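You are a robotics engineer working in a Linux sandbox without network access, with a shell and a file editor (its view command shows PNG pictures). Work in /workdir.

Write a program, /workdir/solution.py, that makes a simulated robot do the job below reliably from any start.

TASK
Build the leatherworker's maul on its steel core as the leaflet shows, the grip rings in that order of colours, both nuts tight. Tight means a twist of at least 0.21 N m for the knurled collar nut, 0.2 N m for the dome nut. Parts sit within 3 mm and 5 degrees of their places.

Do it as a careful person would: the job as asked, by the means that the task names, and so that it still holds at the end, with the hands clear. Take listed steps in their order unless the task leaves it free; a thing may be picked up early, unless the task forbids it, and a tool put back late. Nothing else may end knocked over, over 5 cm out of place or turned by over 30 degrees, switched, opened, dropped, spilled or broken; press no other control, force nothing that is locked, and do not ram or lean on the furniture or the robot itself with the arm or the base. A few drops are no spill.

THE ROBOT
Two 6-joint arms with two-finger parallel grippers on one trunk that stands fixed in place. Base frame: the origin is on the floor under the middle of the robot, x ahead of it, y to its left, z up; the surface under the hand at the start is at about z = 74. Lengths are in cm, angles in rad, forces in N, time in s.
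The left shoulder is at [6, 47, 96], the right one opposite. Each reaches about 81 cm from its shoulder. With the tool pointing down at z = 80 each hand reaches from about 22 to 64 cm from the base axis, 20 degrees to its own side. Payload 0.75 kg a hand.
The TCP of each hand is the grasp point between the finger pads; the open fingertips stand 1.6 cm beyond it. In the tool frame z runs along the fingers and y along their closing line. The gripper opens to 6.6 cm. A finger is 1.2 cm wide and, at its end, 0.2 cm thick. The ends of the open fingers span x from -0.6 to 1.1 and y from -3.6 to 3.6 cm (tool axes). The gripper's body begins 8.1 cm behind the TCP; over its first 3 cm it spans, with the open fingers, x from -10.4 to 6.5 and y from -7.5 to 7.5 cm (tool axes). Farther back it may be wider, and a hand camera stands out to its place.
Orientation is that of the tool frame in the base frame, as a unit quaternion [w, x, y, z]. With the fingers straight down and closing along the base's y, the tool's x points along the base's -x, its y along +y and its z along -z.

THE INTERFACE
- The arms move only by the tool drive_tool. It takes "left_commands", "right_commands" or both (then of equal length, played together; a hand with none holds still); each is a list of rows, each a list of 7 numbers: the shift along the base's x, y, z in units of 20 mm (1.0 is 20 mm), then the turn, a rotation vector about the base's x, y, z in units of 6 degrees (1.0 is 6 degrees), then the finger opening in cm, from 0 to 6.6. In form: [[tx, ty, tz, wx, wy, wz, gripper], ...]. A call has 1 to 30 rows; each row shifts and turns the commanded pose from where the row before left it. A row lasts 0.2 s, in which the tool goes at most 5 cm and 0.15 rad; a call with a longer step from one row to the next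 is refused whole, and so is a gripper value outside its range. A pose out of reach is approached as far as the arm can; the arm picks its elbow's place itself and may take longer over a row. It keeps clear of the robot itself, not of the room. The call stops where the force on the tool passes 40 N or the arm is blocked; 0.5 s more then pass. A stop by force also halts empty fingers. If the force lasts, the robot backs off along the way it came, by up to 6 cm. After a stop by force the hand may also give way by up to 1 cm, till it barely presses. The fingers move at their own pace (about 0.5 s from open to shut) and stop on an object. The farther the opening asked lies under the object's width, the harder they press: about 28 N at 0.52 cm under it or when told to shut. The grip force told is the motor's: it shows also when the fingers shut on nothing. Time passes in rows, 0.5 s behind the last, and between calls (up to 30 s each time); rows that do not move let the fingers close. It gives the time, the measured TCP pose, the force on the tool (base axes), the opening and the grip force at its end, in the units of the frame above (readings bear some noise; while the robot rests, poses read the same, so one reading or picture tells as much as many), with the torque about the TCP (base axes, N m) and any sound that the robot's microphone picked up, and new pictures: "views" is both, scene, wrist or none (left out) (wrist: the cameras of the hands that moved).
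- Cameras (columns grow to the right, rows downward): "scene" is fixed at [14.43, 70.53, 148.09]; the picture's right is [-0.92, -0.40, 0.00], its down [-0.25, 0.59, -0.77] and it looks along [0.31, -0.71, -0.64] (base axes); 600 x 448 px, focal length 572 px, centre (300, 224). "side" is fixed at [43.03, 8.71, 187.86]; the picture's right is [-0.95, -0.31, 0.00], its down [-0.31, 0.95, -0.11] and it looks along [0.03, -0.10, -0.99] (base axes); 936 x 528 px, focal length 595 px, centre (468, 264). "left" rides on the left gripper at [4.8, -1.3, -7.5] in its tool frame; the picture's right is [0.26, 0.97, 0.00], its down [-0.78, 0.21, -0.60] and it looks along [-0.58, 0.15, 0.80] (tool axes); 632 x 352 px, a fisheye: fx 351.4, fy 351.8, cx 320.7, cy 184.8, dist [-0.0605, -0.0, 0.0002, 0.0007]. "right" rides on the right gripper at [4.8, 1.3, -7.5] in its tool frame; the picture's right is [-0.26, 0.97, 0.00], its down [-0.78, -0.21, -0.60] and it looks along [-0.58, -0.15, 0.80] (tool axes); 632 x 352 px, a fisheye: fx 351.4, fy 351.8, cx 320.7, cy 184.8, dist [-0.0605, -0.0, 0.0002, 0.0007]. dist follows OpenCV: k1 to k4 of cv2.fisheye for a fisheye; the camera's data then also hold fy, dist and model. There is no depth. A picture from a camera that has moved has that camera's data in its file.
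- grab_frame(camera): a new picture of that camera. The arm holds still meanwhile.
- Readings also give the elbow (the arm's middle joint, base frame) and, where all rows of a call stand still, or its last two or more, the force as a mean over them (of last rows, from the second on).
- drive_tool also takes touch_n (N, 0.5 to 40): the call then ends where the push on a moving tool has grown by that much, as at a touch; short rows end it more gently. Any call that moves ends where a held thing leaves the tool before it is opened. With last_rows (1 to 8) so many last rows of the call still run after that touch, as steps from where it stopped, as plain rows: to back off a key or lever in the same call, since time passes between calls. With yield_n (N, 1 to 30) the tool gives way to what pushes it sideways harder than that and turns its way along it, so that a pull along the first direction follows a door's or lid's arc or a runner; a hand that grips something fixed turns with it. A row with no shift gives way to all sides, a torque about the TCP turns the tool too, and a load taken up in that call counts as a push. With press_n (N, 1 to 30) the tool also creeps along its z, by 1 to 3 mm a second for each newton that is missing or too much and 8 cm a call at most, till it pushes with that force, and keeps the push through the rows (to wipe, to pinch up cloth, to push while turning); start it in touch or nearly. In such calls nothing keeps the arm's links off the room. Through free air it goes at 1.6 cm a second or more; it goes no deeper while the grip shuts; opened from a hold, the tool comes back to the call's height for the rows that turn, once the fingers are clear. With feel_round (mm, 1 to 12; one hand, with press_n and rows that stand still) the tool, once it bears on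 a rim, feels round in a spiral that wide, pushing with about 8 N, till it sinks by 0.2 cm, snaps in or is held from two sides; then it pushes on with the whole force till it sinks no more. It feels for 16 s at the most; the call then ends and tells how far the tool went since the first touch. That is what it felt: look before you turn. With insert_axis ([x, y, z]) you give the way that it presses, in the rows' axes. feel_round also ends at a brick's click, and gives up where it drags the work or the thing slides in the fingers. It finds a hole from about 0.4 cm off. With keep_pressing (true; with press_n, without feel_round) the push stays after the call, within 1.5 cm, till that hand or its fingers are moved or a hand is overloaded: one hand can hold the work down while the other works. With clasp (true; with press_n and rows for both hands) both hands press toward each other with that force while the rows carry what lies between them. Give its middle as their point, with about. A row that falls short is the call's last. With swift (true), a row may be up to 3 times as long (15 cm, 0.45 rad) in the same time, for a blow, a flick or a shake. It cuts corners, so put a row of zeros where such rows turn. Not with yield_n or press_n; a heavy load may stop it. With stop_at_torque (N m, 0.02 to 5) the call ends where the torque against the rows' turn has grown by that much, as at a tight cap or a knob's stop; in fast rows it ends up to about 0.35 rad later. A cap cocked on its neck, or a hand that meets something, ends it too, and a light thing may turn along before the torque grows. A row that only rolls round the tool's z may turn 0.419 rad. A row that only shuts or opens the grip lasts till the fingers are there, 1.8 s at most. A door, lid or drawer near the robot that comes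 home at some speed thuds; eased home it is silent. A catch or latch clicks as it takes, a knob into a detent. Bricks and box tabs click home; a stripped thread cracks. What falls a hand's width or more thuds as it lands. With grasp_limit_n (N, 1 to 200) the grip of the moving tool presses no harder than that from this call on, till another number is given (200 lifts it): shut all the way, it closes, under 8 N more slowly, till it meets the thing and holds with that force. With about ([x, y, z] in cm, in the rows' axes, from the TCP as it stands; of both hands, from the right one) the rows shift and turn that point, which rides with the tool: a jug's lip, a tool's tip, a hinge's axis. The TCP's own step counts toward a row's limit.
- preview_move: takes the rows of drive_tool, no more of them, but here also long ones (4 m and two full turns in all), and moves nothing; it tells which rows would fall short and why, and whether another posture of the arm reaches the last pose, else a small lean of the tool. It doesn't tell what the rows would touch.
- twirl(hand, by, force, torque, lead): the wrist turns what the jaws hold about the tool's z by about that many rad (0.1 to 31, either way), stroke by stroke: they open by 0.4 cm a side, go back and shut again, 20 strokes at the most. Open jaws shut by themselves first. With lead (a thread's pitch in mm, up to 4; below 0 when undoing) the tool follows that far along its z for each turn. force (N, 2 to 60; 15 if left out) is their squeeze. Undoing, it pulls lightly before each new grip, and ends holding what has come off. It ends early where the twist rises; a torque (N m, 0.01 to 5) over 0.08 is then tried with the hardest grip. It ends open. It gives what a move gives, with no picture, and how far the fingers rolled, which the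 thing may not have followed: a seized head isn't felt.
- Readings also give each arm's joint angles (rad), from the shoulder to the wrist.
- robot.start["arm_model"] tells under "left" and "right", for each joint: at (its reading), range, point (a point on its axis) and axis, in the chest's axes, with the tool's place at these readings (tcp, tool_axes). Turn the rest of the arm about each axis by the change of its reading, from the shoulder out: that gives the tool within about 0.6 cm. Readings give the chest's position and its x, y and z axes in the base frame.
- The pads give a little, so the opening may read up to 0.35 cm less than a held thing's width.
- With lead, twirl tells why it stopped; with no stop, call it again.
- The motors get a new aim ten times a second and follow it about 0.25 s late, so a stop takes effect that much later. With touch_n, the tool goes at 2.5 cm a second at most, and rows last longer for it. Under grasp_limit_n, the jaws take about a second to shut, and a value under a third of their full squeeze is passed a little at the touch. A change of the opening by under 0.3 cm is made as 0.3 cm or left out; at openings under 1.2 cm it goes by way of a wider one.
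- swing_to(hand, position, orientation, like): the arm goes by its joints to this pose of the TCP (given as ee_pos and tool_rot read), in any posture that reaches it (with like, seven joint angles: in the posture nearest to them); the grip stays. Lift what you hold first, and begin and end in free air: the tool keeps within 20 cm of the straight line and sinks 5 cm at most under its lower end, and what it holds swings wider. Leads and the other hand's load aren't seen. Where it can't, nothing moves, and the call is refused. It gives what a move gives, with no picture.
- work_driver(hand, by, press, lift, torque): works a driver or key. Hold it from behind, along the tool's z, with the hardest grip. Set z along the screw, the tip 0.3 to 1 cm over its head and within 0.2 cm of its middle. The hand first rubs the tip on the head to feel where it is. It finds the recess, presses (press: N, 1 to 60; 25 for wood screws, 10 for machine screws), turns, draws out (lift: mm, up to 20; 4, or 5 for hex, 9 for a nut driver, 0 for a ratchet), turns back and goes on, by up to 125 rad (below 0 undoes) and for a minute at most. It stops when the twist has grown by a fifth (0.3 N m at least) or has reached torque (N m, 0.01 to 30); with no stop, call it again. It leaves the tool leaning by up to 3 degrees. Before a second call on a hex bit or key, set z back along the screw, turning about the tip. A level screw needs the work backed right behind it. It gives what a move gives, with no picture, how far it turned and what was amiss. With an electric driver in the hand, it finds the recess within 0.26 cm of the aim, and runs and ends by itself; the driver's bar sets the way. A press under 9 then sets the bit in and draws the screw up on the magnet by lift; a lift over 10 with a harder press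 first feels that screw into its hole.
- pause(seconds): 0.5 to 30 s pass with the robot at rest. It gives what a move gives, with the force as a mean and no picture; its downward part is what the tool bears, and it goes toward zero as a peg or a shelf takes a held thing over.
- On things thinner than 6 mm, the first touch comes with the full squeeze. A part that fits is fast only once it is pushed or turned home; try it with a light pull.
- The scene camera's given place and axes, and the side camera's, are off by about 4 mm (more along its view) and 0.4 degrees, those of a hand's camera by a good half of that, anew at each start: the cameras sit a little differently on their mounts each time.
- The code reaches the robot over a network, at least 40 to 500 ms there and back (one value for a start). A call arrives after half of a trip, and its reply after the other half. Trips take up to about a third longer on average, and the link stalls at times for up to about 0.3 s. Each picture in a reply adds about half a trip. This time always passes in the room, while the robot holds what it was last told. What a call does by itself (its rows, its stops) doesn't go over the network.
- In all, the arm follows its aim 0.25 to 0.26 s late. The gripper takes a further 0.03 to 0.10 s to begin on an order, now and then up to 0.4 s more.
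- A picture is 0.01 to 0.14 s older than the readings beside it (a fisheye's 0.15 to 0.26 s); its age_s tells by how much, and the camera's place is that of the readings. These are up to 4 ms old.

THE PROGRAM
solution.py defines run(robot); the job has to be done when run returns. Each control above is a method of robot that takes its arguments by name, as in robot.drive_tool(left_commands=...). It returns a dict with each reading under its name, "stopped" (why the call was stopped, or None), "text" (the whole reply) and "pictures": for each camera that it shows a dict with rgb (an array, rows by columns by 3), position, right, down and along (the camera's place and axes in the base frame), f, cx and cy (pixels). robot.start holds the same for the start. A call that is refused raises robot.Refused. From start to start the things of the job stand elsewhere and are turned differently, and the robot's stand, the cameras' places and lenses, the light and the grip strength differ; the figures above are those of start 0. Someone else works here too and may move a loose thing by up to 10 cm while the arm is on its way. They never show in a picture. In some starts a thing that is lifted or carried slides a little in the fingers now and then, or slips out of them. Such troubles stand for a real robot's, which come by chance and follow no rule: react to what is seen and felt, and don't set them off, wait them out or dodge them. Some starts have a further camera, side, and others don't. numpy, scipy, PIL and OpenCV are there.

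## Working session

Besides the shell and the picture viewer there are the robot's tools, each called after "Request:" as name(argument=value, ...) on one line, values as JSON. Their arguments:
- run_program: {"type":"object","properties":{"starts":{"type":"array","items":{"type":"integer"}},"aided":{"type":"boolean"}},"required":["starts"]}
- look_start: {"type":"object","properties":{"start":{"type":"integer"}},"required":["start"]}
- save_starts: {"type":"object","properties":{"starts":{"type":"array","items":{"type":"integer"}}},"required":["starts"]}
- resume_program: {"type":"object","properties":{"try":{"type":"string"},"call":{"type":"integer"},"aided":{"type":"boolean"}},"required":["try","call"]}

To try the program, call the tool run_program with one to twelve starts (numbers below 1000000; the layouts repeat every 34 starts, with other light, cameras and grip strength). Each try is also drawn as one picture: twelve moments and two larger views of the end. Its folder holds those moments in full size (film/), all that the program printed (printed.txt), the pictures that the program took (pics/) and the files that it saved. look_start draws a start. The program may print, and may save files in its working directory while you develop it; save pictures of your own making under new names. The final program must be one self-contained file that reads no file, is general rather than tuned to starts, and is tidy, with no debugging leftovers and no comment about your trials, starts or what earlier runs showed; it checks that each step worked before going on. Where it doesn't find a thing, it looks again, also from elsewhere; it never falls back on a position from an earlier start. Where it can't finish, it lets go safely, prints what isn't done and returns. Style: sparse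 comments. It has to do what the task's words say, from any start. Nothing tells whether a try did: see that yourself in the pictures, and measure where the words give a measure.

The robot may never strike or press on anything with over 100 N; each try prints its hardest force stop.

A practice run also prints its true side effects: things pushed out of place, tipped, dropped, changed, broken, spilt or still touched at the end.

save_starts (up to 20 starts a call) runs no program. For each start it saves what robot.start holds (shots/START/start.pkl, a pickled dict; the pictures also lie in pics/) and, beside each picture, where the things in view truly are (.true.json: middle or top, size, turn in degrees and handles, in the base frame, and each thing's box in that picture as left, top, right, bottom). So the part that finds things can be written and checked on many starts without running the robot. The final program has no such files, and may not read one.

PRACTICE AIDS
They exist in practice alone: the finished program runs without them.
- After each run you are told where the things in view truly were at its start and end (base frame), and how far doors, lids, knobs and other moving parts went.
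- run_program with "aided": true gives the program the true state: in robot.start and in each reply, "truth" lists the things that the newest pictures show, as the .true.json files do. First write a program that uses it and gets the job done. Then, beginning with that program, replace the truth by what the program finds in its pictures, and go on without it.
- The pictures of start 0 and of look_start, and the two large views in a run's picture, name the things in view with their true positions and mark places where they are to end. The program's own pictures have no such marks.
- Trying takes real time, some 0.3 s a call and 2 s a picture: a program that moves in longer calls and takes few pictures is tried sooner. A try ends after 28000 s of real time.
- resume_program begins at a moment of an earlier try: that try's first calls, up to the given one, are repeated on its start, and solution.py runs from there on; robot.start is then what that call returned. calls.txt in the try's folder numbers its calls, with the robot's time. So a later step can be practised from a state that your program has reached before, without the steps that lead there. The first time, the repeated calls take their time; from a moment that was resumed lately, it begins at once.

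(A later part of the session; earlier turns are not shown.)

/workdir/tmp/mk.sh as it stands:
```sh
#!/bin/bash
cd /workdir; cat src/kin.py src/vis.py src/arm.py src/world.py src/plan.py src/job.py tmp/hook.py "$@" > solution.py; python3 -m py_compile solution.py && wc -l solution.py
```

```bash
cd /workdir; (GAIN=1.15 STOCK=1 python3 tmp/t24.py 027_start207 023_start77; GAIN=1.45 STOCK=1 python3 tmp/t24.py 027_start210) > tmp/o1.txt 2>&1 &
(GAIN=0.7 STOCK=1 python3 tmp/t24.py 027_start218 027_start214;  GAIN=1.6 STOCK=1 python3 tmp/t24.py 027_start219) > tmp/o2.txt 2>&1; wait; cat tmp/o1.txt tmp/o2.txt
```

```text
027_start207 ['75/136=0.55', '121/136=0.89', '276/435=0.63', '361/603=0.60'] [ 50.88 -13.61] 69.58861276534023
     head:0.41 plate:0.54 black:0.62 brown:0.53 beige:0.60 red:0.57 beige:0.57 red:0.78 beige:0.51 brown:0.65 black:0.39 pommel:0.62 collar:0.61 dome:0.68 | false [('head', np.float64(0.23))]
023_start77 ['100/136=0.74', '96/136=0.71', '297/427=0.70', '411/596=0.69'] [ 55.96 -13.18] 75.89496064683365
     head:0.43 plate:0.58 black:0.47 brown:0.64 beige:0.63 red:0.68 beige:0.60 red:0.57 beige:0.61 brown:0.54 black:0.56 pommel:0.58 collar:0.50 dome:0.61 | false [('plate', np.float64(0.24)), ('dome nut', np.float64(0.24))]
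027_start210 ['48/136=0.35', '91/136=0.67', '412/572=0.72', '444/597=0.74'] [51.27 -3.37] 73.22095100929181
     head:0.27 plate:0.43 black:0.42 brown:0.49 beige:0.53 red:0.62 beige:0.27 red:0.60 beige:0.39 brown:0.58 black:0.37 pommel:0.46 collar:0.43 dome:0.48 | false [('dome nut', np.float64(0.22))]
027_start218 ['119/136=0.88', '112/136=0.82', '277/366=0.76', '456/584=0.78'] [ 50.69 -13.58] 69.42377902230754
     head:0.53 plate:0.58 black:0.51 brown:0.67 beige:0.66 red:0.71 beige:0.66 red:0.65 beige:0.63 brown:0.64 black:0.57 pommel:0.63 collar:0.56 dome:0.65 | false [('head', np.float64(0.24)), ('dome nut', np.float64(0.23)), ('plate', np.float64(0.22))]
027_start214 ['124/136=0.91', '107/136=0.79', '287/413=0.69', '498/610=0.82'] [ 50.91 -13.35] 71.85959193033747
     head:0.58 plate:0.58 black:0.62 brown:0.59 beige:0.67 red:0.69 beige:0.64 red:0.72 beige:0.63 brown:0.68 black:0.62 pommel:0.70 collar:0.66 dome:0.74 | false [('dome nut', np.float64(0.25)), ('dome nut', np.float64(0.24))]
027_start219 ['109/128=0.85', '123/136=0.90', '382/510=0.75', '456/608=0.75'] [51.12 -3.67] 73.33527853324074
     head:0.33 plate:0.43 black:0.46 brown:0.65 beige:0.52 red:0.71 beige:0.54 red:0.58 beige:0.41 brown:0.56 black:0.51 pommel:0.57 collar:0.56 dome:0.62 | false [('dome nut', np.float64(0.25)), ('dome nut', np.float64(0.22))]
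```

```bash
cd /workdir; cat tmp/exp10.py; tmp/mk.sh tmp/exp10.py; timeout 500 python3 tmp/fake.py 3 2>&1 | tail -3
```

```text
_run = run
def run(robot):
    log(os.getcwd(), time.ctime())
    try: _run(robot)
    except Exception: log(traceback.format_exc()); print('CRASH')
    log('END', time.ctime(), time.process_time())
1962 solution.py
3 left 0 calls 971 pics 144 clock 2039 cpu 16
```

Request:
run_program(starts=[207,5053,5032,5013,8,15,100,12,5022,4,4242,5093], aided=true)

```text
start 207: the program ran to its end; ended at 1656 s after 1062 calls; force stops 0; side effects: none; picture: runs/033_start207/film.png
truly, at the start (base frame, cm): maul head middle [55.9, -4.6, 78.5], turned 19.0 degrees; head plate middle [45.2, -21.0, 75.6], turned 78.0 degrees; leather grip ring middle [34.9, -43.3, 74.5], turned -18.0 degrees; leather grip ring middle [50.9, 20.4, 75.7], turned 51.0 degrees; leather grip ring middle [54.0, -21.8, 75.7], turned -151.0 degrees; leather grip ring middle [51.4, 13.9, 75.7], turned -53.0 degrees; leather grip ring middle [38.6, 11.9, 75.5], turned -157.0 degrees; leather grip ring middle [62.7, -45.4, 75.7], turned -36.0 degrees; leather grip ring middle [57.2, 7.2, 75.7], turned -175.0 degrees; leather grip ring middle [35.7, -13.8, 74.5], turned 1.0 degrees; leather grip ring middle [40.4, 20.3, 75.7], turned 38.0 degrees; brass pommel middle [47.3, -31.3, 75.6], turned 133.0 degrees; knurled collar nut middle [47.5, -6.5, 75.9], turned -39.0 degrees; dome nut middle [42.7, -14.5, 76.2], turned 152.0 degrees; maul core middle [51.0, -13.5, 86.0], turned -90.0 degrees; maul board middle [53.0, -13.5, 74.9], turned -90.0 degrees
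truly, at the end (base frame, cm): maul head middle [51.0, -13.5, 79.5], turned 0.0 degrees; head plate middle [51.0, -13.5, 83.2], turned 106.0 degrees; leather grip ring middle [51.0, -13.5, 85.5], turned 3.0 degrees; leather grip ring middle [51.0, -13.5, 93.2], turned -22.0 degrees; leather grip ring middle [51.0, -13.5, 87.7], turned -168.0 degrees; leather grip ring middle [51.0, -13.5, 91.0], turned -99.0 degrees; leather grip ring middle [51.0, -13.5, 89.9], turned 83.0 degrees; leather grip ring middle [51.0, -13.5, 88.8], turned -16.0 degrees; leather grip ring middle [51.0, -13.5, 92.1], turned 134.0 degrees; leather grip ring middle [51.0, -13.5, 86.6], turned -13.0 degrees; leather grip ring middle [51.0, -13.5, 94.3], turned -79.0 degrees; brass pommel middle [51.0, -13.5, 95.3], turned 114.0 degrees; knurled collar nut middle [51.0, -13.5, 84.3], turned -7.0 degrees; dome nut middle [51.0, -13.5, 96.8], turned 125.0 degrees; balm tin middle [42.5, 54.6, 74.8], turned -85.0 degrees; brown mailer right inner wall middle [42.7, 64.2, 74.1], turned to 0.0 degrees (shut 90.0, open 0.0)
truly, parts that move: brown mailer right inner wall turns from 90 (shut) to 0 (open) degrees: 0 at the start, 0 to 0 on the way, 0 at the end
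The maul is built and both nuts are tight.

start 5053: the program ran to its end; ended at 1826 s after 1111 calls; force stops 0; side effects: none; picture: runs/033_start5053/film.png
truly, at the start (base frame, cm): maul head middle [62.0, -4.6, 78.5], turned -134.0 degrees; head plate middle [52.5, -27.3, 75.6], turned 22.0 degrees; leather grip ring middle [40.8, -30.0, 75.7], turned 172.0 degrees; leather grip ring middle [46.0, 21.5, 75.7], turned -150.0 degrees; leather grip ring middle [37.1, -22.1, 74.5], turned -4.0 degrees; leather grip ring middle [58.0, 20.7, 75.7], turned 0.0 degrees; leather grip ring middle [44.4, 5.6, 75.7], turned -2.0 degrees; leather grip ring middle [39.7, -38.1, 75.7], turned 169.0 degrees; leather grip ring middle [41.8, 14.8, 75.7], turned -35.0 degrees; leather grip ring middle [40.9, -7.3, 75.7], turned 139.0 degrees; leather grip ring middle [53.6, 9.2, 75.7], turned 11.0 degrees; brass pommel middle [64.6, -41.0, 75.6], turned -76.0 degrees; knurled collar nut middle [52.9, -7.1, 75.9], turned -101.0 degrees; dome nut middle [60.0, -19.6, 76.2], turned -90.0 degrees; maul core middle [51.0, -13.5, 86.0], turned -90.0 degrees; maul board middle [53.0, -13.5, 74.9], turned -90.0 degrees
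truly, at the end (base frame, cm): maul head middle [50.8, -13.6, 79.5], turned -73.0 degrees; head plate middle [50.8, -13.6, 83.2], turned 31.0 degrees; leather grip ring middle [50.9, -13.6, 85.5], turned -148.0 degrees; leather grip ring middle [50.9, -13.5, 93.2], turned 148.0 degrees; leather grip ring middle [50.9, -13.5, 89.9], turned 12.0 degrees; leather grip ring middle [50.9, -13.5, 91.0], turned -67.0 degrees; leather grip ring middle [50.9, -13.5, 87.7], turned -38.0 degrees; leather grip ring middle [50.9, -13.5, 88.8], turned 139.0 degrees; leather grip ring middle [50.9, -13.5, 92.1], turned -54.0 degrees; leather grip ring middle [50.9, -13.6, 86.6], turned 155.0 degrees; leather grip ring middle [50.9, -13.5, 94.3], turned -11.0 degrees; brass pommel middle [50.9, -13.5, 95.3], turned -84.0 degrees; knurled collar nut middle [50.9, -13.6, 84.3], turned -52.0 degrees; dome nut middle [50.9, -13.6, 96.8], turned -149.0 degrees
truly, parts that move: brown mailer right inner wall turns from 90 (shut) to 0 (open) degrees: 0 at the start, 0 to 0 on the way, 0 at the end
The maul is built and both nuts are tight.

start 5032: the program ran to its end; ended at 2634 s after 1462 calls; force stops 0; side effects: none; picture: runs/033_start5032/film.png
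truly, at the start (base frame, cm): maul head middle [61.4, 9.3, 78.5], turned -111.0 degrees; head plate middle [52.8, 9.4, 75.6], turned 115.0 degrees; leather grip ring middle [43.4, 0.8, 75.7], turned 146.0 degrees; leather grip ring middle [39.4, 27.6, 75.7], turned -46.0 degrees; leather grip ring middle [42.4, -5.4, 75.7], turned -6.0 degrees; leather grip ring middle [56.9, 31.8, 75.7], turned 120.0 degrees; leather grip ring middle [42.9, 16.1, 75.7], turned -43.0 degrees; leather grip ring middle [50.7, -18.2, 75.7], turned 13.0 degrees; leather grip ring middle [32.3, 13.4, 74.5], turned 107.0 degrees; leather grip ring middle [57.8, -1.4, 75.7], turned 136.0 degrees; leather grip ring middle [46.7, 29.4, 75.7], turned -125.0 degrees; brass pommel middle [38.5, -17.1, 75.3], turned -30.0 degrees; knurled collar nut middle [47.1, -26.5, 75.9], turned 38.0 degrees; dome nut middle [71.2, -34.2, 75.0], turned -18.0 degrees; maul core middle [51.0, -3.5, 86.0], turned -90.0 degrees; maul board middle [53.0, -3.5, 74.9], turned -90.0 degrees
truly, at the end (base frame, cm): maul head middle [51.0, -3.5, 79.5], turned 150.0 degrees; head plate middle [51.1, -3.5, 83.2], turned 56.0 degrees; leather grip ring middle [51.0, -3.5, 85.5], turned 122.0 degrees; leather grip ring middle [51.0, -3.5, 86.6], turned -114.0 degrees; leather grip ring middle [51.0, -3.5, 89.9], turned -37.0 degrees; leather grip ring middle [51.0, -3.5, 91.0], turned 95.0 degrees; leather grip ring middle [51.0, -3.4, 92.1], turned -92.0 degrees; leather grip ring middle [51.0, -3.5, 88.8], turned -23.0 degrees; leather grip ring middle [51.0, -3.5, 87.7], turned 75.0 degrees; leather grip ring middle [51.0, -3.5, 93.2], turned 86.0 degrees; leather grip ring middle [51.0, -3.5, 94.3], turned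 130.0 degrees; brass pommel middle [51.0, -3.5, 95.3], turned 152.0 degrees; knurled collar nut middle [51.0, -3.5, 84.3], turned 15.0 degrees; dome nut middle [51.0, -3.5, 96.8], turned 83.0 degrees; balm tin middle [42.5, 64.6, 74.8], turned -85.0 degrees; duster middle [54.5, 48.6, 75.9], its own corners [[48.0, 41.7, 74.2], [44.4, 50.0, 75.1], [61.9, 48.8, 74.1], [58.1, 40.1, 74.1]], 24% lying open
truly, parts that move: brown mailer right inner wall turns from 90 (shut) to 0 (open) degrees: 0 at the start, 0 to 0 on the way, 0 at the end
The maul is built and both nuts are tight.

start 5013: the program ran to its end; ended at 1918 s after 1209 calls; force stops 0; side effects: none; picture: runs/033_start5013/film.png
truly, at the start (base frame, cm): maul head middle [54.8, 5.6, 78.5], turned 76.0 degrees; head plate middle [39.1, 8.1, 75.6], turned -5.0 degrees; leather grip ring middle [51.5, -16.9, 75.7], turned -95.0 degrees; leather grip ring middle [47.7, 27.6, 75.7], turned -117.0 degrees; leather grip ring middle [38.5, -6.5, 75.5], turned 58.0 degrees; leather grip ring middle [50.5, 19.1, 75.7], turned 143.0 degrees; leather grip ring middle [58.6, 26.2, 75.7], turned 76.0 degrees; leather grip ring middle [61.1, -7.1, 75.7], turned 14.0 degrees; leather grip ring middle [41.8, 29.2, 75.7], turned -142.0 degrees; leather grip ring middle [40.1, -34.2, 75.7], turned -173.0 degrees; leather grip ring middle [38.2, 21.4, 75.3], turned 83.0 degrees; brass pommel middle [59.6, -24.8, 75.6], turned 14.0 degrees; knurled collar nut middle [44.5, -13.4, 75.9], turned -104.0 degrees; dome nut middle [46.6, -28.5, 76.2], turned -162.0 degrees; maul core middle [51.0, -3.5, 86.0], turned -90.0 degrees; maul board middle [53.0, -3.5, 74.9], turned -90.0 degrees
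truly, at the end (base frame, cm): maul head middle [50.9, -3.5, 79.5], turned -4.0 degrees; head plate middle [50.9, -3.5, 83.2], turned -53.0 degrees; leather grip ring middle [50.9, -3.5, 85.5], turned -89.0 degrees; leather grip ring middle [50.9, -3.5, 93.2], turned 157.0 degrees; leather grip ring middle [50.9, -3.6, 87.7], turned -71.0 degrees; leather grip ring middle [50.9, -3.5, 91.0], turned 85.0 degrees; leather grip ring middle [50.9, -3.5, 92.1], turned 15.0 degrees; leather grip ring middle [50.9, -3.5, 88.8], turned -8.0 degrees; leather grip ring middle [50.9, -3.5, 89.9], turned 136.0 degrees; leather grip ring middle [50.9, -3.6, 86.6], turned -140.0 degrees; leather grip ring middle [50.9, -3.5, 94.3], turned 29.0 degrees; brass pommel middle [50.9, -3.5, 95.3], turned 2.0 degrees; knurled collar nut middle [50.9, -3.5, 84.3], turned -146.0 degrees; dome nut middle [50.9, -3.5, 96.8], turned 172.0 degrees; balm tin middle [42.5, 64.6, 74.8], turned -85.0 degrees; brown mailer right inner wall middle [42.7, 74.2, 74.1], turned to 0.0 degrees (shut 90.0, open 0.0)
truly, parts that move: brown mailer right inner wall turns from 90 (shut) to 0 (open) degrees: 0 at the start, 0 to 0 on the way, 0 at the end
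The maul is built and both nuts are tight.

start 8: the program ran to its end; ended at 1720 s after 1098 calls; force stops 0; side effects: none; picture: runs/033_start8/film.png
truly, at the start (base frame, cm): maul head middle [55.4, -4.4, 78.5], turned 41.0 degrees; head plate middle [51.0, -23.0, 75.6], turned 148.0 degrees; leather grip ring middle [67.6, -42.1, 75.4], turned -26.0 degrees; leather grip ring middle [40.6, 5.3, 75.7], turned 75.0 degrees; leather grip ring middle [41.0, -20.8, 75.7], turned 19.0 degrees; leather grip ring middle [52.1, 17.9, 75.7], turned 179.0 degrees; leather grip ring middle [40.0, 22.3, 75.7], turned -109.0 degrees; leather grip ring middle [42.6, -45.3, 75.7], turned -51.0 degrees; leather grip ring middle [44.9, 15.0, 75.7], turned 24.0 degrees; leather grip ring middle [43.0, -10.0, 75.7], turned -24.0 degrees; leather grip ring middle [59.2, 7.3, 75.7], turned 131.0 degrees; brass pommel middle [61.4, -16.3, 75.6], turned -157.0 degrees; knurled collar nut middle [38.3, -26.5, 75.5], turned 98.0 degrees; dome nut middle [44.4, -39.3, 76.2], turned 118.0 degrees; maul core middle [51.0, -13.5, 86.0], turned -90.0 degrees; maul board middle [53.0, -13.5, 74.9], turned -90.0 degrees
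truly, at the end (base frame, cm): maul head middle [50.9, -13.5, 79.5], turned 122.0 degrees; head plate middle [50.9, -13.6, 83.2], turned -172.0 degrees; leather grip ring middle [50.9, -13.6, 94.3], turned -57.0 degrees; leather grip ring middle [50.9, -13.5, 93.2], turned 71.0 degrees; leather grip ring middle [50.9, -13.6, 87.7], turned 32.0 degrees; leather grip ring middle [50.9, -13.6, 91.0], turned 92.0 degrees; leather grip ring middle [50.9, -13.6, 92.1], turned -149.0 degrees; leather grip ring middle [50.9, -13.6, 88.8], turned -31.0 degrees; leather grip ring middle [50.9, -13.6, 89.9], turned 2.0 degrees; leather grip ring middle [51.0, -13.6, 86.6], turned -18.0 degrees; leather grip ring middle [51.0, -13.6, 85.5], turned 73.0 degrees; brass pommel middle [50.9, -13.6, 95.3], turned 132.0 degrees; knurled collar nut middle [50.9, -13.5, 84.3], turned -82.0 degrees; dome nut middle [50.9, -13.5, 96.8], turned 102.0 degrees; balm tin middle [42.5, 54.6, 74.8], turned -85.0 degrees; brown mailer right inner wall middle [42.7, 64.2, 74.1], turned to 0.0 degrees (shut 90.0, open 0.0)
truly, parts that move: brown mailer right inner wall turns from 90 (shut) to 0 (open) degrees: 0 at the start, 0 to 0 on the way, 0 at the end
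The maul is built and both nuts are tight.

start 15: the program ran to its end; ended at 1916 s after 1178 calls; force stops 0; side effects: none; picture: runs/033_start15/film.png
truly, at the start (base frame, cm): maul head middle [54.8, 5.6, 78.5], turned 76.0 degrees; head plate middle [39.1, 8.1, 75.6], turned -5.0 degrees; leather grip ring middle [51.5, -16.9, 75.7], turned -95.0 degrees; leather grip ring middle [47.7, 27.6, 75.7], turned -117.0 degrees; leather grip ring middle [38.5, -6.5, 75.5], turned 58.0 degrees; leather grip ring middle [50.5, 19.1, 75.7], turned 143.0 degrees; leather grip ring middle [58.6, 26.2, 75.7], turned 76.0 degrees; leather grip ring middle [61.1, -7.1, 75.7], turned 14.0 degrees; leather grip ring middle [41.8, 29.2, 75.7], turned -142.0 degrees; leather grip ring middle [40.1, -34.2, 75.7], turned -173.0 degrees; leather grip ring middle [38.2, 21.4, 75.3], turned 83.0 degrees; brass pommel middle [59.6, -24.8, 75.6], turned 14.0 degrees; knurled collar nut middle [44.5, -13.4, 75.9], turned -104.0 degrees; dome nut middle [46.6, -28.5, 76.2], turned -162.0 degrees; maul core middle [51.0, -3.5, 86.0], turned -90.0 degrees; maul board middle [53.0, -3.5, 74.9], turned -90.0 degrees
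truly, at the end (base frame, cm): maul head middle [50.9, -3.6, 79.5], turned 25.0 degrees; head plate middle [50.8, -3.5, 83.2], turned -56.0 degrees; leather grip ring middle [51.0, -3.5, 85.5], turned -109.0 degrees; leather grip ring middle [50.9, -3.6, 93.2], turned 156.0 degrees; leather grip ring middle [50.9, -3.6, 87.7], turned -61.0 degrees; leather grip ring middle [50.9, -3.5, 91.0], turned 71.0 degrees; leather grip ring middle [50.9, -3.5, 92.1], turned -8.0 degrees; leather grip ring middle [50.9, -3.5, 88.8], turned -29.0 degrees; leather grip ring middle [50.9, -3.5, 89.9], turned 131.0 degrees; leather grip ring middle [50.9, -3.5, 86.6], turned -141.0 degrees; leather grip ring middle [50.9, -3.6, 94.3], turned 44.0 degrees; brass pommel middle [50.9, -3.6, 95.3], turned -2.0 degrees; knurled collar nut middle [50.9, -3.5, 84.3], turned -153.0 degrees; dome nut middle [50.9, -3.5, 96.8], turned 170.0 degrees; balm tin middle [42.5, 64.6, 74.8], turned -85.0 degrees; brown mailer right inner wall middle [42.7, 74.2, 74.1], turned to 0.0 degrees (shut 90.0, open 0.0)
truly, parts that move: brown mailer right inner wall turns from 90 (shut) to 0 (open) degrees: 0 at the start, 0 to 0 on the way, 0 at the end
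The maul is built and both nuts are tight.

start 100: the program ran to its end; ended at 2148 s after 1247 calls; force stops 0; side effects: none; picture: runs/033_start100/film.png
truly, at the start (base frame, cm): maul head middle [40.7, -13.6, 78.5], turned -63.0 degrees; head plate middle [43.2, 11.4, 75.6], turned 149.0 degrees; leather grip ring middle [52.6, 2.6, 75.7], turned -134.0 degrees; leather grip ring middle [42.0, 32.9, 75.7], turned 80.0 degrees; leather grip ring middle [39.5, -23.3, 75.7], turned 174.0 degrees; leather grip ring middle [48.8, 35.0, 75.5], turned -110.0 degrees; leather grip ring middle [39.2, 27.4, 75.7], turned 86.0 degrees; leather grip ring middle [59.8, -15.0, 75.7], turned -81.0 degrees; leather grip ring middle [58.9, 33.3, 75.7], turned -17.0 degrees; leather grip ring middle [40.3, -3.8, 75.7], turned -179.0 degrees; leather grip ring middle [40.9, 20.8, 75.7], turned -13.0 degrees; brass pommel middle [54.9, 14.4, 75.6], turned 58.0 degrees; knurled collar nut middle [42.2, 4.6, 75.9], turned 70.0 degrees; dome nut middle [59.1, -26.0, 76.2], turned 80.0 degrees; maul core middle [51.0, -3.5, 86.0], turned -90.0 degrees; maul board middle [53.0, -3.5, 74.9], turned -90.0 degrees
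truly, at the end (base frame, cm): maul head middle [51.1, -3.5, 79.5], turned -21.0 degrees; head plate middle [51.1, -3.4, 83.2], turned 133.0 degrees; leather grip ring middle [51.0, -3.4, 94.3], turned -118.0 degrees; leather grip ring middle [51.1, -3.5, 93.2], turned -157.0 degrees; leather grip ring middle [51.1, -3.4, 87.7], turned 151.0 degrees; leather grip ring middle [51.1, -3.4, 91.0], turned 48.0 degrees; leather grip ring middle [51.1, -3.5, 92.1], turned -85.0 degrees; leather grip ring middle [51.1, -3.4, 88.8], turned -99.0 degrees; leather grip ring middle [51.1, -3.4, 89.9], turned -119.0 degrees; leather grip ring middle [51.0, -3.5, 86.6], turned -148.0 degrees; leather grip ring middle [51.1, -3.4, 85.5], turned -109.0 degrees; brass pommel middle [51.0, -3.4, 95.3], turned -34.0 degrees; knurled collar nut middle [51.0, -3.4, 84.3], turned 57.0 degrees; dome nut middle [51.0, -3.4, 96.8], turned 59.0 degrees; balm tin middle [42.5, 64.6, 74.8], turned -85.0 degrees; brown mailer right inner wall middle [42.7, 74.2, 74.1], turned to 0.0 degrees (shut 90.0, open 0.0)
truly, parts that move: brown mailer right inner wall turns from 90 (shut) to 0 (open) degrees: 0 at the start, 0 to 0 on the way, 0 at the end
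The maul is built and both nuts are tight.

start 12: the program ran to its end; ended at 2174 s after 1204 calls; force stops 0; side effects: none; picture: runs/033_start12/film.png
truly, at the start (base frame, cm): maul head middle [55.8, -1.6, 78.5], turned -5.0 degrees; head plate middle [43.8, -0.9, 75.6], turned 123.0 degrees; leather grip ring middle [35.2, -33.9, 74.5], turned 50.0 degrees; leather grip ring middle [40.0, 13.8, 75.7], turned 121.0 degrees; leather grip ring middle [52.8, -43.2, 75.7], turned -81.0 degrees; leather grip ring middle [53.9, 6.4, 75.7], turned 162.0 degrees; leather grip ring middle [40.0, 5.5, 75.7], turned 81.0 degrees; leather grip ring middle [38.5, -18.2, 75.5], turned -83.0 degrees; leather grip ring middle [57.6, 12.2, 75.7], turned -24.0 degrees; leather grip ring middle [44.6, -18.0, 75.7], turned 98.0 degrees; leather grip ring middle [56.8, 22.3, 75.7], turned -81.0 degrees; brass pommel middle [64.6, -39.7, 75.6], turned 133.0 degrees; knurled collar nut middle [44.6, -9.0, 75.9], turned -18.0 degrees; dome nut middle [48.5, -30.0, 76.2], turned 176.0 degrees; maul core middle [51.0, -13.5, 86.0], turned -90.0 degrees; maul board middle [53.0, -13.5, 74.9], turned -90.0 degrees
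truly, at the end (base frame, cm): maul head middle [51.0, -13.6, 79.5], turned -43.0 degrees; head plate middle [51.0, -13.5, 83.2], turned 171.0 degrees; leather grip ring middle [51.0, -13.5, 85.5], turned 53.0 degrees; leather grip ring middle [51.0, -13.5, 93.2], turned 60.0 degrees; leather grip ring middle [51.0, -13.5, 89.9], turned -53.0 degrees; leather grip ring middle [51.0, -13.5, 88.8], turned 154.0 degrees; leather grip ring middle [51.0, -13.5, 87.7], turned 34.0 degrees; leather grip ring middle [51.0, -13.5, 91.0], turned 114.0 degrees; leather grip ring middle [51.0, -13.5, 92.1], turned -83.0 degrees; leather grip ring middle [51.0, -13.5, 86.6], turned 116.0 degrees; leather grip ring middle [50.9, -13.6, 94.3], turned -109.0 degrees; brass pommel middle [50.9, -13.5, 95.3], turned 133.0 degrees; knurled collar nut middle [51.0, -13.5, 84.3], turned 15.0 degrees; dome nut middle [51.0, -13.5, 96.8], turned 162.0 degrees; balm tin middle [42.5, 54.6, 74.8], turned -85.0 degrees; brown mailer right inner wall middle [42.7, 64.2, 74.1], turned to 0.0 degrees (shut 90.0, open 0.0)
truly, parts that move: brown mailer right inner wall turns from 90 (shut) to 0 (open) degrees: 0 at the start, 0 to 0 on the way, 0 at the end
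The maul is built and both nuts are tight.

start 5022: the program ran to its end; ended at 2830 s after 1427 calls; force stops 0; side effects: none; picture: runs/033_start5022/film.png
truly, at the start (base frame, cm): maul head middle [33.9, 4.6, 76.8], turned -93.0 degrees; head plate middle [55.6, 4.0, 75.6], turned -101.0 degrees; leather grip ring middle [36.7, -30.4, 74.5], turned -173.0 degrees; leather grip ring middle [46.7, 28.8, 75.7], turned 31.0 degrees; leather grip ring middle [52.6, -13.6, 75.7], turned -66.0 degrees; leather grip ring middle [53.3, 31.3, 75.7], turned -62.0 degrees; leather grip ring middle [48.8, 22.0, 75.7], turned 54.0 degrees; leather grip ring middle [56.1, -22.9, 75.7], turned 156.0 degrees; leather grip ring middle [58.9, 31.8, 75.7], turned -15.0 degrees; leather grip ring middle [44.7, -28.4, 75.7], turned 163.0 degrees; leather grip ring middle [38.2, 15.9, 75.3], turned 132.0 degrees; brass pommel middle [42.9, -2.9, 75.6], turned 65.0 degrees; knurled collar nut middle [37.1, -13.0, 74.7], turned 63.0 degrees; dome nut middle [70.5, -32.6, 75.0], turned 26.0 degrees; maul core middle [51.0, -3.5, 86.0], turned -90.0 degrees; maul board middle [53.0, -3.5, 74.9], turned -90.0 degrees
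truly, at the end (base frame, cm): maul head middle [51.0, -3.5, 79.5], turned -37.0 degrees; head plate middle [50.9, -3.6, 83.2], turned -110.0 degrees; leather grip ring middle [51.0, -3.5, 85.5], turned -145.0 degrees; leather grip ring middle [51.0, -3.5, 93.2], turned -61.0 degrees; leather grip ring middle [51.0, -3.6, 87.7], turned -67.0 degrees; leather grip ring middle [51.0, -3.5, 91.0], turned -133.0 degrees; leather grip ring middle [51.0, -3.5, 89.9], turned -27.0 degrees; leather grip ring middle [51.0, -3.5, 88.8], turned 153.0 degrees; leather grip ring middle [51.0, -3.5, 92.1], turned -71.0 degrees; leather grip ring middle [51.0, -3.6, 86.6], turned 157.0 degrees; leather grip ring middle [50.9, -3.5, 94.3], turned 162.0 degrees; brass pommel middle [50.9, -3.6, 95.3], turned 4.0 degrees; knurled collar nut middle [50.9, -3.5, 84.3], turned 90.0 degrees; dome nut middle [50.9, -3.5, 96.8], turned 17.0 degrees; balm tin middle [42.5, 64.6, 74.8], turned -85.0 degrees; brown mailer right inner wall middle [42.7, 74.2, 74.1], turned to 0.0 degrees (shut 90.0, open 0.0)
truly, parts that move: brown mailer right inner wall turns from 90 (shut) to 0 (open) degrees: 0 at the start, 0 to 0 on the way, 0 at the end
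The maul is built and both nuts are tight.

start 4: the program ran to its end; ended at 2011 s after 1219 calls; force stops 0; side effects: none; picture: runs/033_start4/film.png
truly, at the start (base frame, cm): maul head middle [33.5, -12.6, 76.8], turned 85.0 degrees; head plate middle [43.1, 8.5, 75.6], turned 29.0 degrees; leather grip ring middle [61.2, -5.7, 75.7], turned 65.0 degrees; leather grip ring middle [55.2, 16.7, 75.7], turned 7.0 degrees; leather grip ring middle [67.9, -28.3, 75.3], turned -28.0 degrees; leather grip ring middle [44.9, 31.5, 75.7], turned -17.0 degrees; leather grip ring middle [59.1, 35.0, 75.5], turned 82.0 degrees; leather grip ring middle [59.7, -26.3, 75.7], turned -120.0 degrees; leather grip ring middle [55.0, 27.4, 75.7], turned 16.0 degrees; leather grip ring middle [53.9, -25.1, 75.7], turned -56.0 degrees; leather grip ring middle [44.6, 18.7, 75.7], turned 101.0 degrees; brass pommel middle [49.6, -12.9, 75.6], turned 158.0 degrees; knurled collar nut middle [39.3, -27.7, 75.9], turned 90.0 degrees; dome nut middle [39.3, -3.2, 76.2], turned -15.0 degrees; maul core middle [51.0, -3.5, 86.0], turned -90.0 degrees; maul board middle [53.0, -3.5, 74.9], turned -90.0 degrees
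truly, at the end (base frame, cm): maul head middle [51.1, -3.5, 79.5], turned 134.0 degrees; head plate middle [51.0, -3.4, 83.2], turned 24.0 degrees; leather grip ring middle [51.0, -3.5, 85.5], turned 24.0 degrees; leather grip ring middle [51.1, -3.5, 93.2], turned -76.0 degrees; leather grip ring middle [51.0, -3.5, 87.7], turned 20.0 degrees; leather grip ring middle [51.1, -3.5, 91.0], turned -74.0 degrees; leather grip ring middle [51.1, -3.5, 92.1], turned -98.0 degrees; leather grip ring middle [51.0, -3.5, 88.8], turned -107.0 degrees; leather grip ring middle [51.1, -3.4, 89.9], turned -77.0 degrees; leather grip ring middle [51.0, -3.5, 86.6], turned -34.0 degrees; leather grip ring middle [51.1, -3.5, 94.3], turned 6.0 degrees; brass pommel middle [51.1, -3.5, 95.3], turned 108.0 degrees; knurled collar nut middle [51.1, -3.5, 84.3], turned 68.0 degrees; dome nut middle [51.0, -3.5, 96.8], turned -86.0 degrees; duster middle [54.5, 48.6, 75.9], its own corners [[48.0, 41.7, 74.2], [44.4, 50.0, 75.1], [61.9, 48.8, 74.1], [58.1, 40.1, 74.1]], 24% lying open
truly, parts that move: brown mailer right inner wall turns from 90 (shut) to 0 (open) degrees: 0 at the start, 0 to 0 on the way, 0 at the end
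The maul is built and both nuts are tight.

start 4242: the program ran to its end; ended at 2483 s after 1295 calls; force stops 0; side effects: none; picture: runs/033_start4242/film.png
truly, at the start (base frame, cm): maul head middle [38.0, 4.6, 76.8], turned -88.0 degrees; head plate middle [47.4, -10.7, 75.6], turned -139.0 degrees; leather grip ring middle [52.0, -35.8, 75.7], turned -166.0 degrees; leather grip ring middle [53.3, 29.1, 75.7], turned -75.0 degrees; leather grip ring middle [60.1, -37.9, 75.7], turned 84.0 degrees; leather grip ring middle [56.8, 22.4, 75.7], turned 30.0 degrees; leather grip ring middle [43.4, 20.0, 75.4], turned -68.0 degrees; leather grip ring middle [71.6, -39.7, 75.7], turned -50.0 degrees; leather grip ring middle [62.7, 27.3, 75.7], turned -4.0 degrees; leather grip ring middle [63.7, -13.9, 75.7], turned -59.0 degrees; leather grip ring middle [58.0, 11.7, 75.7], turned 22.0 degrees; brass pommel middle [57.7, -24.5, 75.6], turned -67.0 degrees; knurled collar nut middle [54.5, -17.1, 75.9], turned -17.0 degrees; dome nut middle [64.5, -3.6, 76.2], turned 97.0 degrees; maul core middle [56.0, -8.5, 86.0], turned -90.0 degrees; maul board middle [58.0, -8.5, 74.9], turned -90.0 degrees
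truly, at the end (base frame, cm): maul head middle [55.8, -8.5, 79.5], turned -170.0 degrees; head plate middle [55.8, -8.5, 83.2], turned -98.0 degrees; leather grip ring middle [55.9, -8.6, 85.5], turned -176.0 degrees; leather grip ring middle [55.9, -8.5, 93.2], turned -174.0 degrees; leather grip ring middle [55.8, -8.6, 87.7], turned 93.0 degrees; leather grip ring middle [55.8, -8.5, 91.0], turned -44.0 degrees; leather grip ring middle [55.9, -8.5, 92.1], turned 177.0 degrees; leather grip ring middle [55.8, -8.6, 88.8], turned -65.0 degrees; leather grip ring middle [55.8, -8.5, 89.9], turned -53.0 degrees; leather grip ring middle [55.8, -8.5, 86.6], turned -86.0 degrees; leather grip ring middle [55.9, -8.5, 94.3], turned -63.0 degrees; brass pommel middle [55.9, -8.5, 95.3], turned -104.0 degrees; knurled collar nut middle [55.9, -8.5, 84.3], turned -65.0 degrees; dome nut middle [55.9, -8.5, 96.8], turned 19.0 degrees; balm tin middle [47.5, 59.6, 74.8], turned -85.0 degrees; brown mailer right inner wall middle [47.7, 69.2, 74.1], turned to 0.0 degrees (shut 90.0, open 0.0)
truly, parts that move: brown mailer right inner wall turns from 90 (shut) to 0 (open) degrees: 0 at the start, 0 to 0 on the way, 0 at the end
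The maul is built and both nuts are tight.

start 5093: the program ran to its end; ended at 2142 s after 1236 calls; force stops 0; side effects: none; picture: runs/033_start5093/film.png
truly, at the start (base frame, cm): maul head middle [33.2, -11.0, 76.8], turned -87.0 degrees; head plate middle [41.5, -0.8, 75.6], turned -85.0 degrees; leather grip ring middle [59.6, -14.7, 75.7], turned -5.0 degrees; leather grip ring middle [40.8, 29.7, 75.7], turned -101.0 degrees; leather grip ring middle [41.9, -33.1, 75.7], turned -67.0 degrees; leather grip ring middle [38.4, 19.6, 75.5], turned -158.0 degrees; leather grip ring middle [50.4, 32.0, 75.7], turned -103.0 degrees; leather grip ring middle [52.0, -34.0, 75.7], turned 106.0 degrees; leather grip ring middle [45.1, 18.1, 75.7], turned 43.0 degrees; leather grip ring middle [47.4, -16.6, 75.7], turned 124.0 degrees; leather grip ring middle [59.4, 26.3, 75.7], turned -150.0 degrees; brass pommel middle [61.8, -5.6, 75.6], turned -145.0 degrees; knurled collar nut middle [67.9, -32.0, 75.4], turned 15.0 degrees; dome nut middle [61.2, -31.1, 76.2], turned -2.0 degrees; maul core middle [51.0, -3.5, 86.0], turned -90.0 degrees; maul board middle [53.0, -3.5, 74.9], turned -90.0 degrees
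truly, at the end (base frame, cm): maul head middle [50.9, -3.6, 79.5], turned -96.0 degrees; head plate middle [50.9, -3.6, 83.2], turned -89.0 degrees; leather grip ring middle [50.9, -3.6, 85.5], turned -1.0 degrees; leather grip ring middle [50.9, -3.5, 93.2], turned 126.0 degrees; leather grip ring middle [50.9, -3.5, 87.7], turned -50.0 degrees; leather grip ring middle [50.9, -3.5, 91.0], turned 103.0 degrees; leather grip ring middle [50.9, -3.5, 92.1], turned -143.0 degrees; leather grip ring middle [50.9, -3.5, 88.8], turned 79.0 degrees; leather grip ring middle [50.9, -3.5, 89.9], turned -29.0 degrees; leather grip ring middle [50.9, -3.6, 86.6], turned 95.0 degrees; leather grip ring middle [50.9, -3.5, 94.3], turned 102.0 degrees; brass pommel middle [50.9, -3.5, 95.3], turned 151.0 degrees; knurled collar nut middle [50.9, -3.5, 84.3], turned 78.0 degrees; dome nut middle [50.9, -3.5, 96.8], turned -24.0 degrees; balm tin middle [42.5, 64.6, 74.8], turned -85.0 degrees; brown mailer right inner wall middle [42.7, 74.2, 74.1], turned to 0.0 degrees (shut 90.0, open 0.0)
truly, parts that move: brown mailer right inner wall turns from 90 (shut) to 0 (open) degrees: 0 at the start, 0 to 0 on the way, 0 at the end
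The maul is built and both nuts are tight.
```

```bash
cd /workdir; for r in runs/033_*; do echo $r $(grep -h "Mishap:" $r/log.txt | sed 's/.*Mishap://' | tr '\n' ';'); done; cat tmp/nuts.py; grep -n "slow" runs/033_start8/log.txt | head -3; awk '/resists/{c++} c==1{print; n++} n>14{exit}' runs/033_start8/log.txt | cut -c1-220
```

```text
runs/033_start100 the black ring isn't where it was;
runs/033_start12
runs/033_start15
runs/033_start207
runs/033_start4
runs/033_start4242
runs/033_start5013
runs/033_start5022 the right arm was stopped: stopped in row 17 (right hand): the held thing left the tool; the commanded pose is now the measured one; the beige ring isn't where it was; the pommel has slipped out;
runs/033_start5032 the collar nut has slipped out; the right arm was stopped: stopped in row 2 (right hand): the held thing left the tool; the commanded pose is now the measured one;
runs/033_start5053
runs/033_start5093 the plate isn't where it was;
runs/033_start8 the black ring isn't between the fingers;
import sys,re,glob,numpy as np
def arr(s): return np.array([float(x) for x in s.split()])
for f in sorted(sum([glob.glob(a+'/log.txt') for a in sys.argv[1:]],[])):
    L=open(f).read().split('\nsweep')[1:]
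    for i,seg in enumerate(L):
        seg=seg.split('\nfetch')[0];o=[];sl=[];last=None;w=[];emp='';tl=0;slip=0;n=0
        for l in seg.split('\n'):
            if 'resists' in l: o.append('R%d:%s'%(l.count(',')+1 if ',' in l else len(l[l.index('['):l.index(']')].split()),l[:l.index(']')].split()[-1].strip('[')))
            if l.startswith('    run') and o: o.append('run')
            if l.startswith('    slow'):
                m=re.match(r'\s+slow \[(.*?)\] (\S+) \[(.*?)\] (\S+) (\d+) (.*)',l);sl.append(arr(m[1]).mean());w.append(float(m[2]));slip=float(m[4]);n=int(m[5])
                if m[6]!='[]': o.append(m[6])
            if l.startswith('    true'):
                T=eval(l[9:]);nut=[t for t in T if t[0] in('collar','dome')];core=[t for t in T if t[0]=='maul']
                if nut:
                    y=nut[0][3]-(core[0][3] if core else -92);tl=max(tl,nut[0][2] or 0)
                    o.append('%d:%s'%(len(sl),'0' if last is None else '%+.0f'%(((last-y)+180)%360-180)));last=y
            if l.startswith('    empty'): emp=l[10:]
        print(f.split('/')[1][4:],'CD'[i] if i<2 else i,seg.split()[0],'slip',slip,'n',n+1,'/',len(sl),'rise %.2f(min %.2f)'%(np.median(sl),min(sl)),'wmin',min(w),'tilt',tl,emp,'|',' '.join(o))
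245:    slow [0.08 0.22 0.2 ] 3.1 [ 4.8  1.3 -3.4] 0.28 0 [] [ 0.02 -0.01  0.01]
247:    slow [0.18 0.22 0.28] 3.1 [ 6.5  2.7 -4. ] 0.28 1 [] [ 0.03 -0.03  0.  ]
249:    slow [0.19 0.19 0.27] 3.1 [ 6.1  2.4 -4.5] 0.28 2 [] [0.03 0.07 0.01]
    resists [ 0.03 -0.02  0.21] 3.07
  grasp 8.43 0.0 [ 0.07 -0.04  0.01] 504.0
    slow [0.08 0.22 0.2 ] 3.1 [ 4.8  1.3 -3.4] 0.28 0 [] [ 0.02 -0.01  0.01]
  grasp 8.4 0.0 [ 0.02  0.03 -0.  ] 520.7
    slow [0.18 0.22 0.28] 3.1 [ 6.5  2.7 -4. ] 0.28 1 [] [ 0.03 -0.03  0.  ]
  grasp 8.4 0.0 [ 0.08 -0.01  0.02] 535.5
    slow [0.19 0.19 0.27] 3.1 [ 6.1  2.4 -4.5] 0.28 2 [] [0.03 0.07 0.01]
  grasp 8.4 0.0 [ 0.06 -0.03 -0.02] 550.3
    slow [0.14 0.23 0.31] 3.1 [ 5.9  1.6 -3.3] 0.28 3 [] [ 0.04 -0.03 -0.01]
  grasp 8.4 0.0 [ 0.04 -0.06  0.01] 566.6
    slow [0.2  0.15 0.32] 3.1 [ 7.2  3.1 -3.7] 0.28 4 [] [ 0.01 -0.04 -0.01]
  grasp 8.4 0.0 [ 0.   -0.08 -0.05] 581.9
    slow [0.24 0.2  0.26] 3.1 [ 7.2  1.8 -3.5] 0.28 5 [] [ 0.03 -0.05 -0.04]
  grasp 8.4 0.0 [-0.05 -0.08 -0.  ] 596.7
    slow [0.27 0.14 0.28] 3.1 [ 6.7  2.  -4. ] 0.28 6 [] [ 0.03 -0.07 -0.01]
```

```bash
cd /workdir; for s in 5022 5032; do echo "== $s"; grep -v "^   \[\|stock\|File\|\^\^\|raise\|self\.\|Traceback\|^$\|~~" runs/033_start$s/log.txt | grep -B7 -A2 "Mishap:.*\(left the\|slipped\)" | cut -c1-190; done
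```

```text
== 5022
  free [ 1.   -0.05 -0.  ] 0.61
identify head right [33.92  4.42 76.81] [ 1.   -0.05 -0.  ] 0.61 [([0.0, -0.0, 1.0], 0.15), ([1.0, -0.0, -0.0], 0.61)]
 at [ 0.07 -0.04  0.05] [-0.6 -1.9 -1.6] -45.0 [-0.92  0.   -1.64] [ 1.33  0.97  1.17 -0.88  1.05  1.86]
 width 5.54 [0.02 0.1  0.1 ] 29.2
      T [32.1   4.21 81.05] [('head', [33.6, 4.3, 80.0], 90, -93.0), ('pommel', [42.9, -2.9, 75.6], 0, 65.0)]
 held [-0.04 -0.04  0.05] [-0.08 -0.64 -0.08] 0.55 5.54 9 0
  cut stopped in row 17 (right hand): the held thing left the tool; the commanded pose is now the measured one [0.95 0.83 1.06 0.46 1.25 1.33] [0.81 0.89 1.13 0.91 1.17 1.29]
<run_path>.Mishap: the right arm was stopped: stopped in row 17 (right hand): the held thing left the tool; the commanded pose is now the measured one
      T [23.89 40.18 99.76] [('ring', [46.7, 28.8, 75.7], 0, 31.0), ('ring', [38.2, 15.9, 75.3], 36, 132.0)]
      T [ 39.99  42.01 101.03] [('ring', [46.7, 28.8, 75.7], 0, 31.0), ('duster', [54.5, 48.6, 75.9], None, None)]
--
fetch pommel [42.94 -3.06 75.65] [ 0. -0.  1.] right True 0.56 1910.2
      T [39.98 -5.8  81.27] [('pommel', [42.9, -2.9, 75.6], 0, 65.0), ('plate', [50.9, -3.6, 83.2], 0, -108.0)]
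locate pommel right [-0.01 -0.    0.  ] 0.69
 at [0.08 0.04 0.03] [0.8 1.8 1.1] 30.0 [-0.07  0.   -1.66] [ 0.86  0.74  1.54  0.04  0.32 -0.03]
 width 3.5 [ 0.11 -0.01 -0.01] 28.8
  cut stopped in row 5 (right hand): the held thing left the tool; the commanded pose is now the measured one [ 0.86  0.67  1.54  0.04  0.41 -0.03] [ 0.86  0.62  1.53  0.04  0.42 -0.03]
      T [42.96 -3.06 80.86] [('pommel', [42.6, -2.9, 75.6], 0, 63.0), ('head', [51.0, -3.5, 79.5], 180, -35.0)]
<run_path>.Mishap: the pommel has slipped out
      T [ 49.79 -10.08  97.73] [('ring', [51.0, -3.5, 94.3], 0, -151.0), ('ring', [50.9, -3.6, 93.2], 0, -27.0)]
 foot black ring 18.6 [0.08 0.01 0.01] 0.38
== 5032
      T [ 43.56 -27.78  81.58] [('nut', [47.1, -26.5, 75.9], 0, 38.0), ('ring', [50.7, -18.2, 75.7], 0, 13.0)]
locate collar nut right [0.04 0.   0.  ] 0.7
  swing [ 0.41  0.27  2.24 -0.35 -0.14  0.33] [ 0.41  0.27  2.24 -0.34 -0.14  0.31] None
 at [ 0.01 -0.    0.05] [-2.  -1.9  2.1] 45.0 [ 0.42  0.   -1.36] [ 0.41  0.51  2.23 -0.14 -0.39  0.1 ]
 width 3.1 [0.03 0.02 0.05] 22.0
  cut stopped in row 5 (right hand): the held thing left the tool; the commanded pose is now the measured one [ 0.42  0.4   2.26 -0.16 -0.3   0.13] [ 0.41  0.36  2.26 -0.18 -0.3   0.14]
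      T [ 46.63 -26.3   80.82] [('nut', [47.0, -26.4, 75.9], 0, 39.0), ('ring', [50.7, -18.2, 75.7], 0, 13.0)]
<run_path>.Mishap: the collar nut has slipped out
  swing [ 0.43  0.38  2.03  0.35  0.14 -0.56] [ 0.43  0.39  2.03  0.33  0.14 -0.53] None
      T [49.53 -9.9  86.58] [('core', [51.0, -3.5, 86.0], 0, -91.0), ('plate', [51.0, -3.4, 83.2], 0, 49.0)]
--
locate collar nut right [ 0.03 -0.01  0.  ] 0.68
  swing [ 0.42  0.27  2.24 -0.32 -0.14  0.29] [ 0.42  0.27  2.24 -0.32 -0.14  0.29] None
 at [-0.02 -0.05  0.06] [-3.6 -1.6  2.1] 45.0 [ 0.42  0.   -1.36] [ 0.41  0.51  2.24 -0.12 -0.39  0.08]
 width 3.1 [ 0.05 -0.05  0.05] 21.9
      T [ 46.42 -26.47  80.51] [('nut', [46.7, -26.6, 79.1], 0, 39.0), ('ring', [50.7, -18.2, 75.7], 0, 13.0)]
 held [ 0.02 -0.08 -0.05] [-0.14 -0.11  0.14] 0.47 3.1 9 0
  cut stopped in row 2 (right hand): the held thing left the tool; the commanded pose is now the measured one [ 0.44  0.38  2.14 -0.08 -0.15  0.01] [ 0.44  0.35  2.13 -0.05 -0.14 -0.02]
<run_path>.Mishap: the right arm was stopped: stopped in row 2 (right hand): the held thing left the tool; the commanded pose is now the measured one
  swing [ 0.45  0.47  1.97  0.42  0.14 -0.65] [ 0.44  0.46  1.97  0.44  0.14 -0.66] None
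      T [49.5  -9.77 86.37] [('core', [51.0, -3.5, 86.0], 0, -91.0), ('plate', [51.0, -3.4, 83.2], 0, 49.0)]
```

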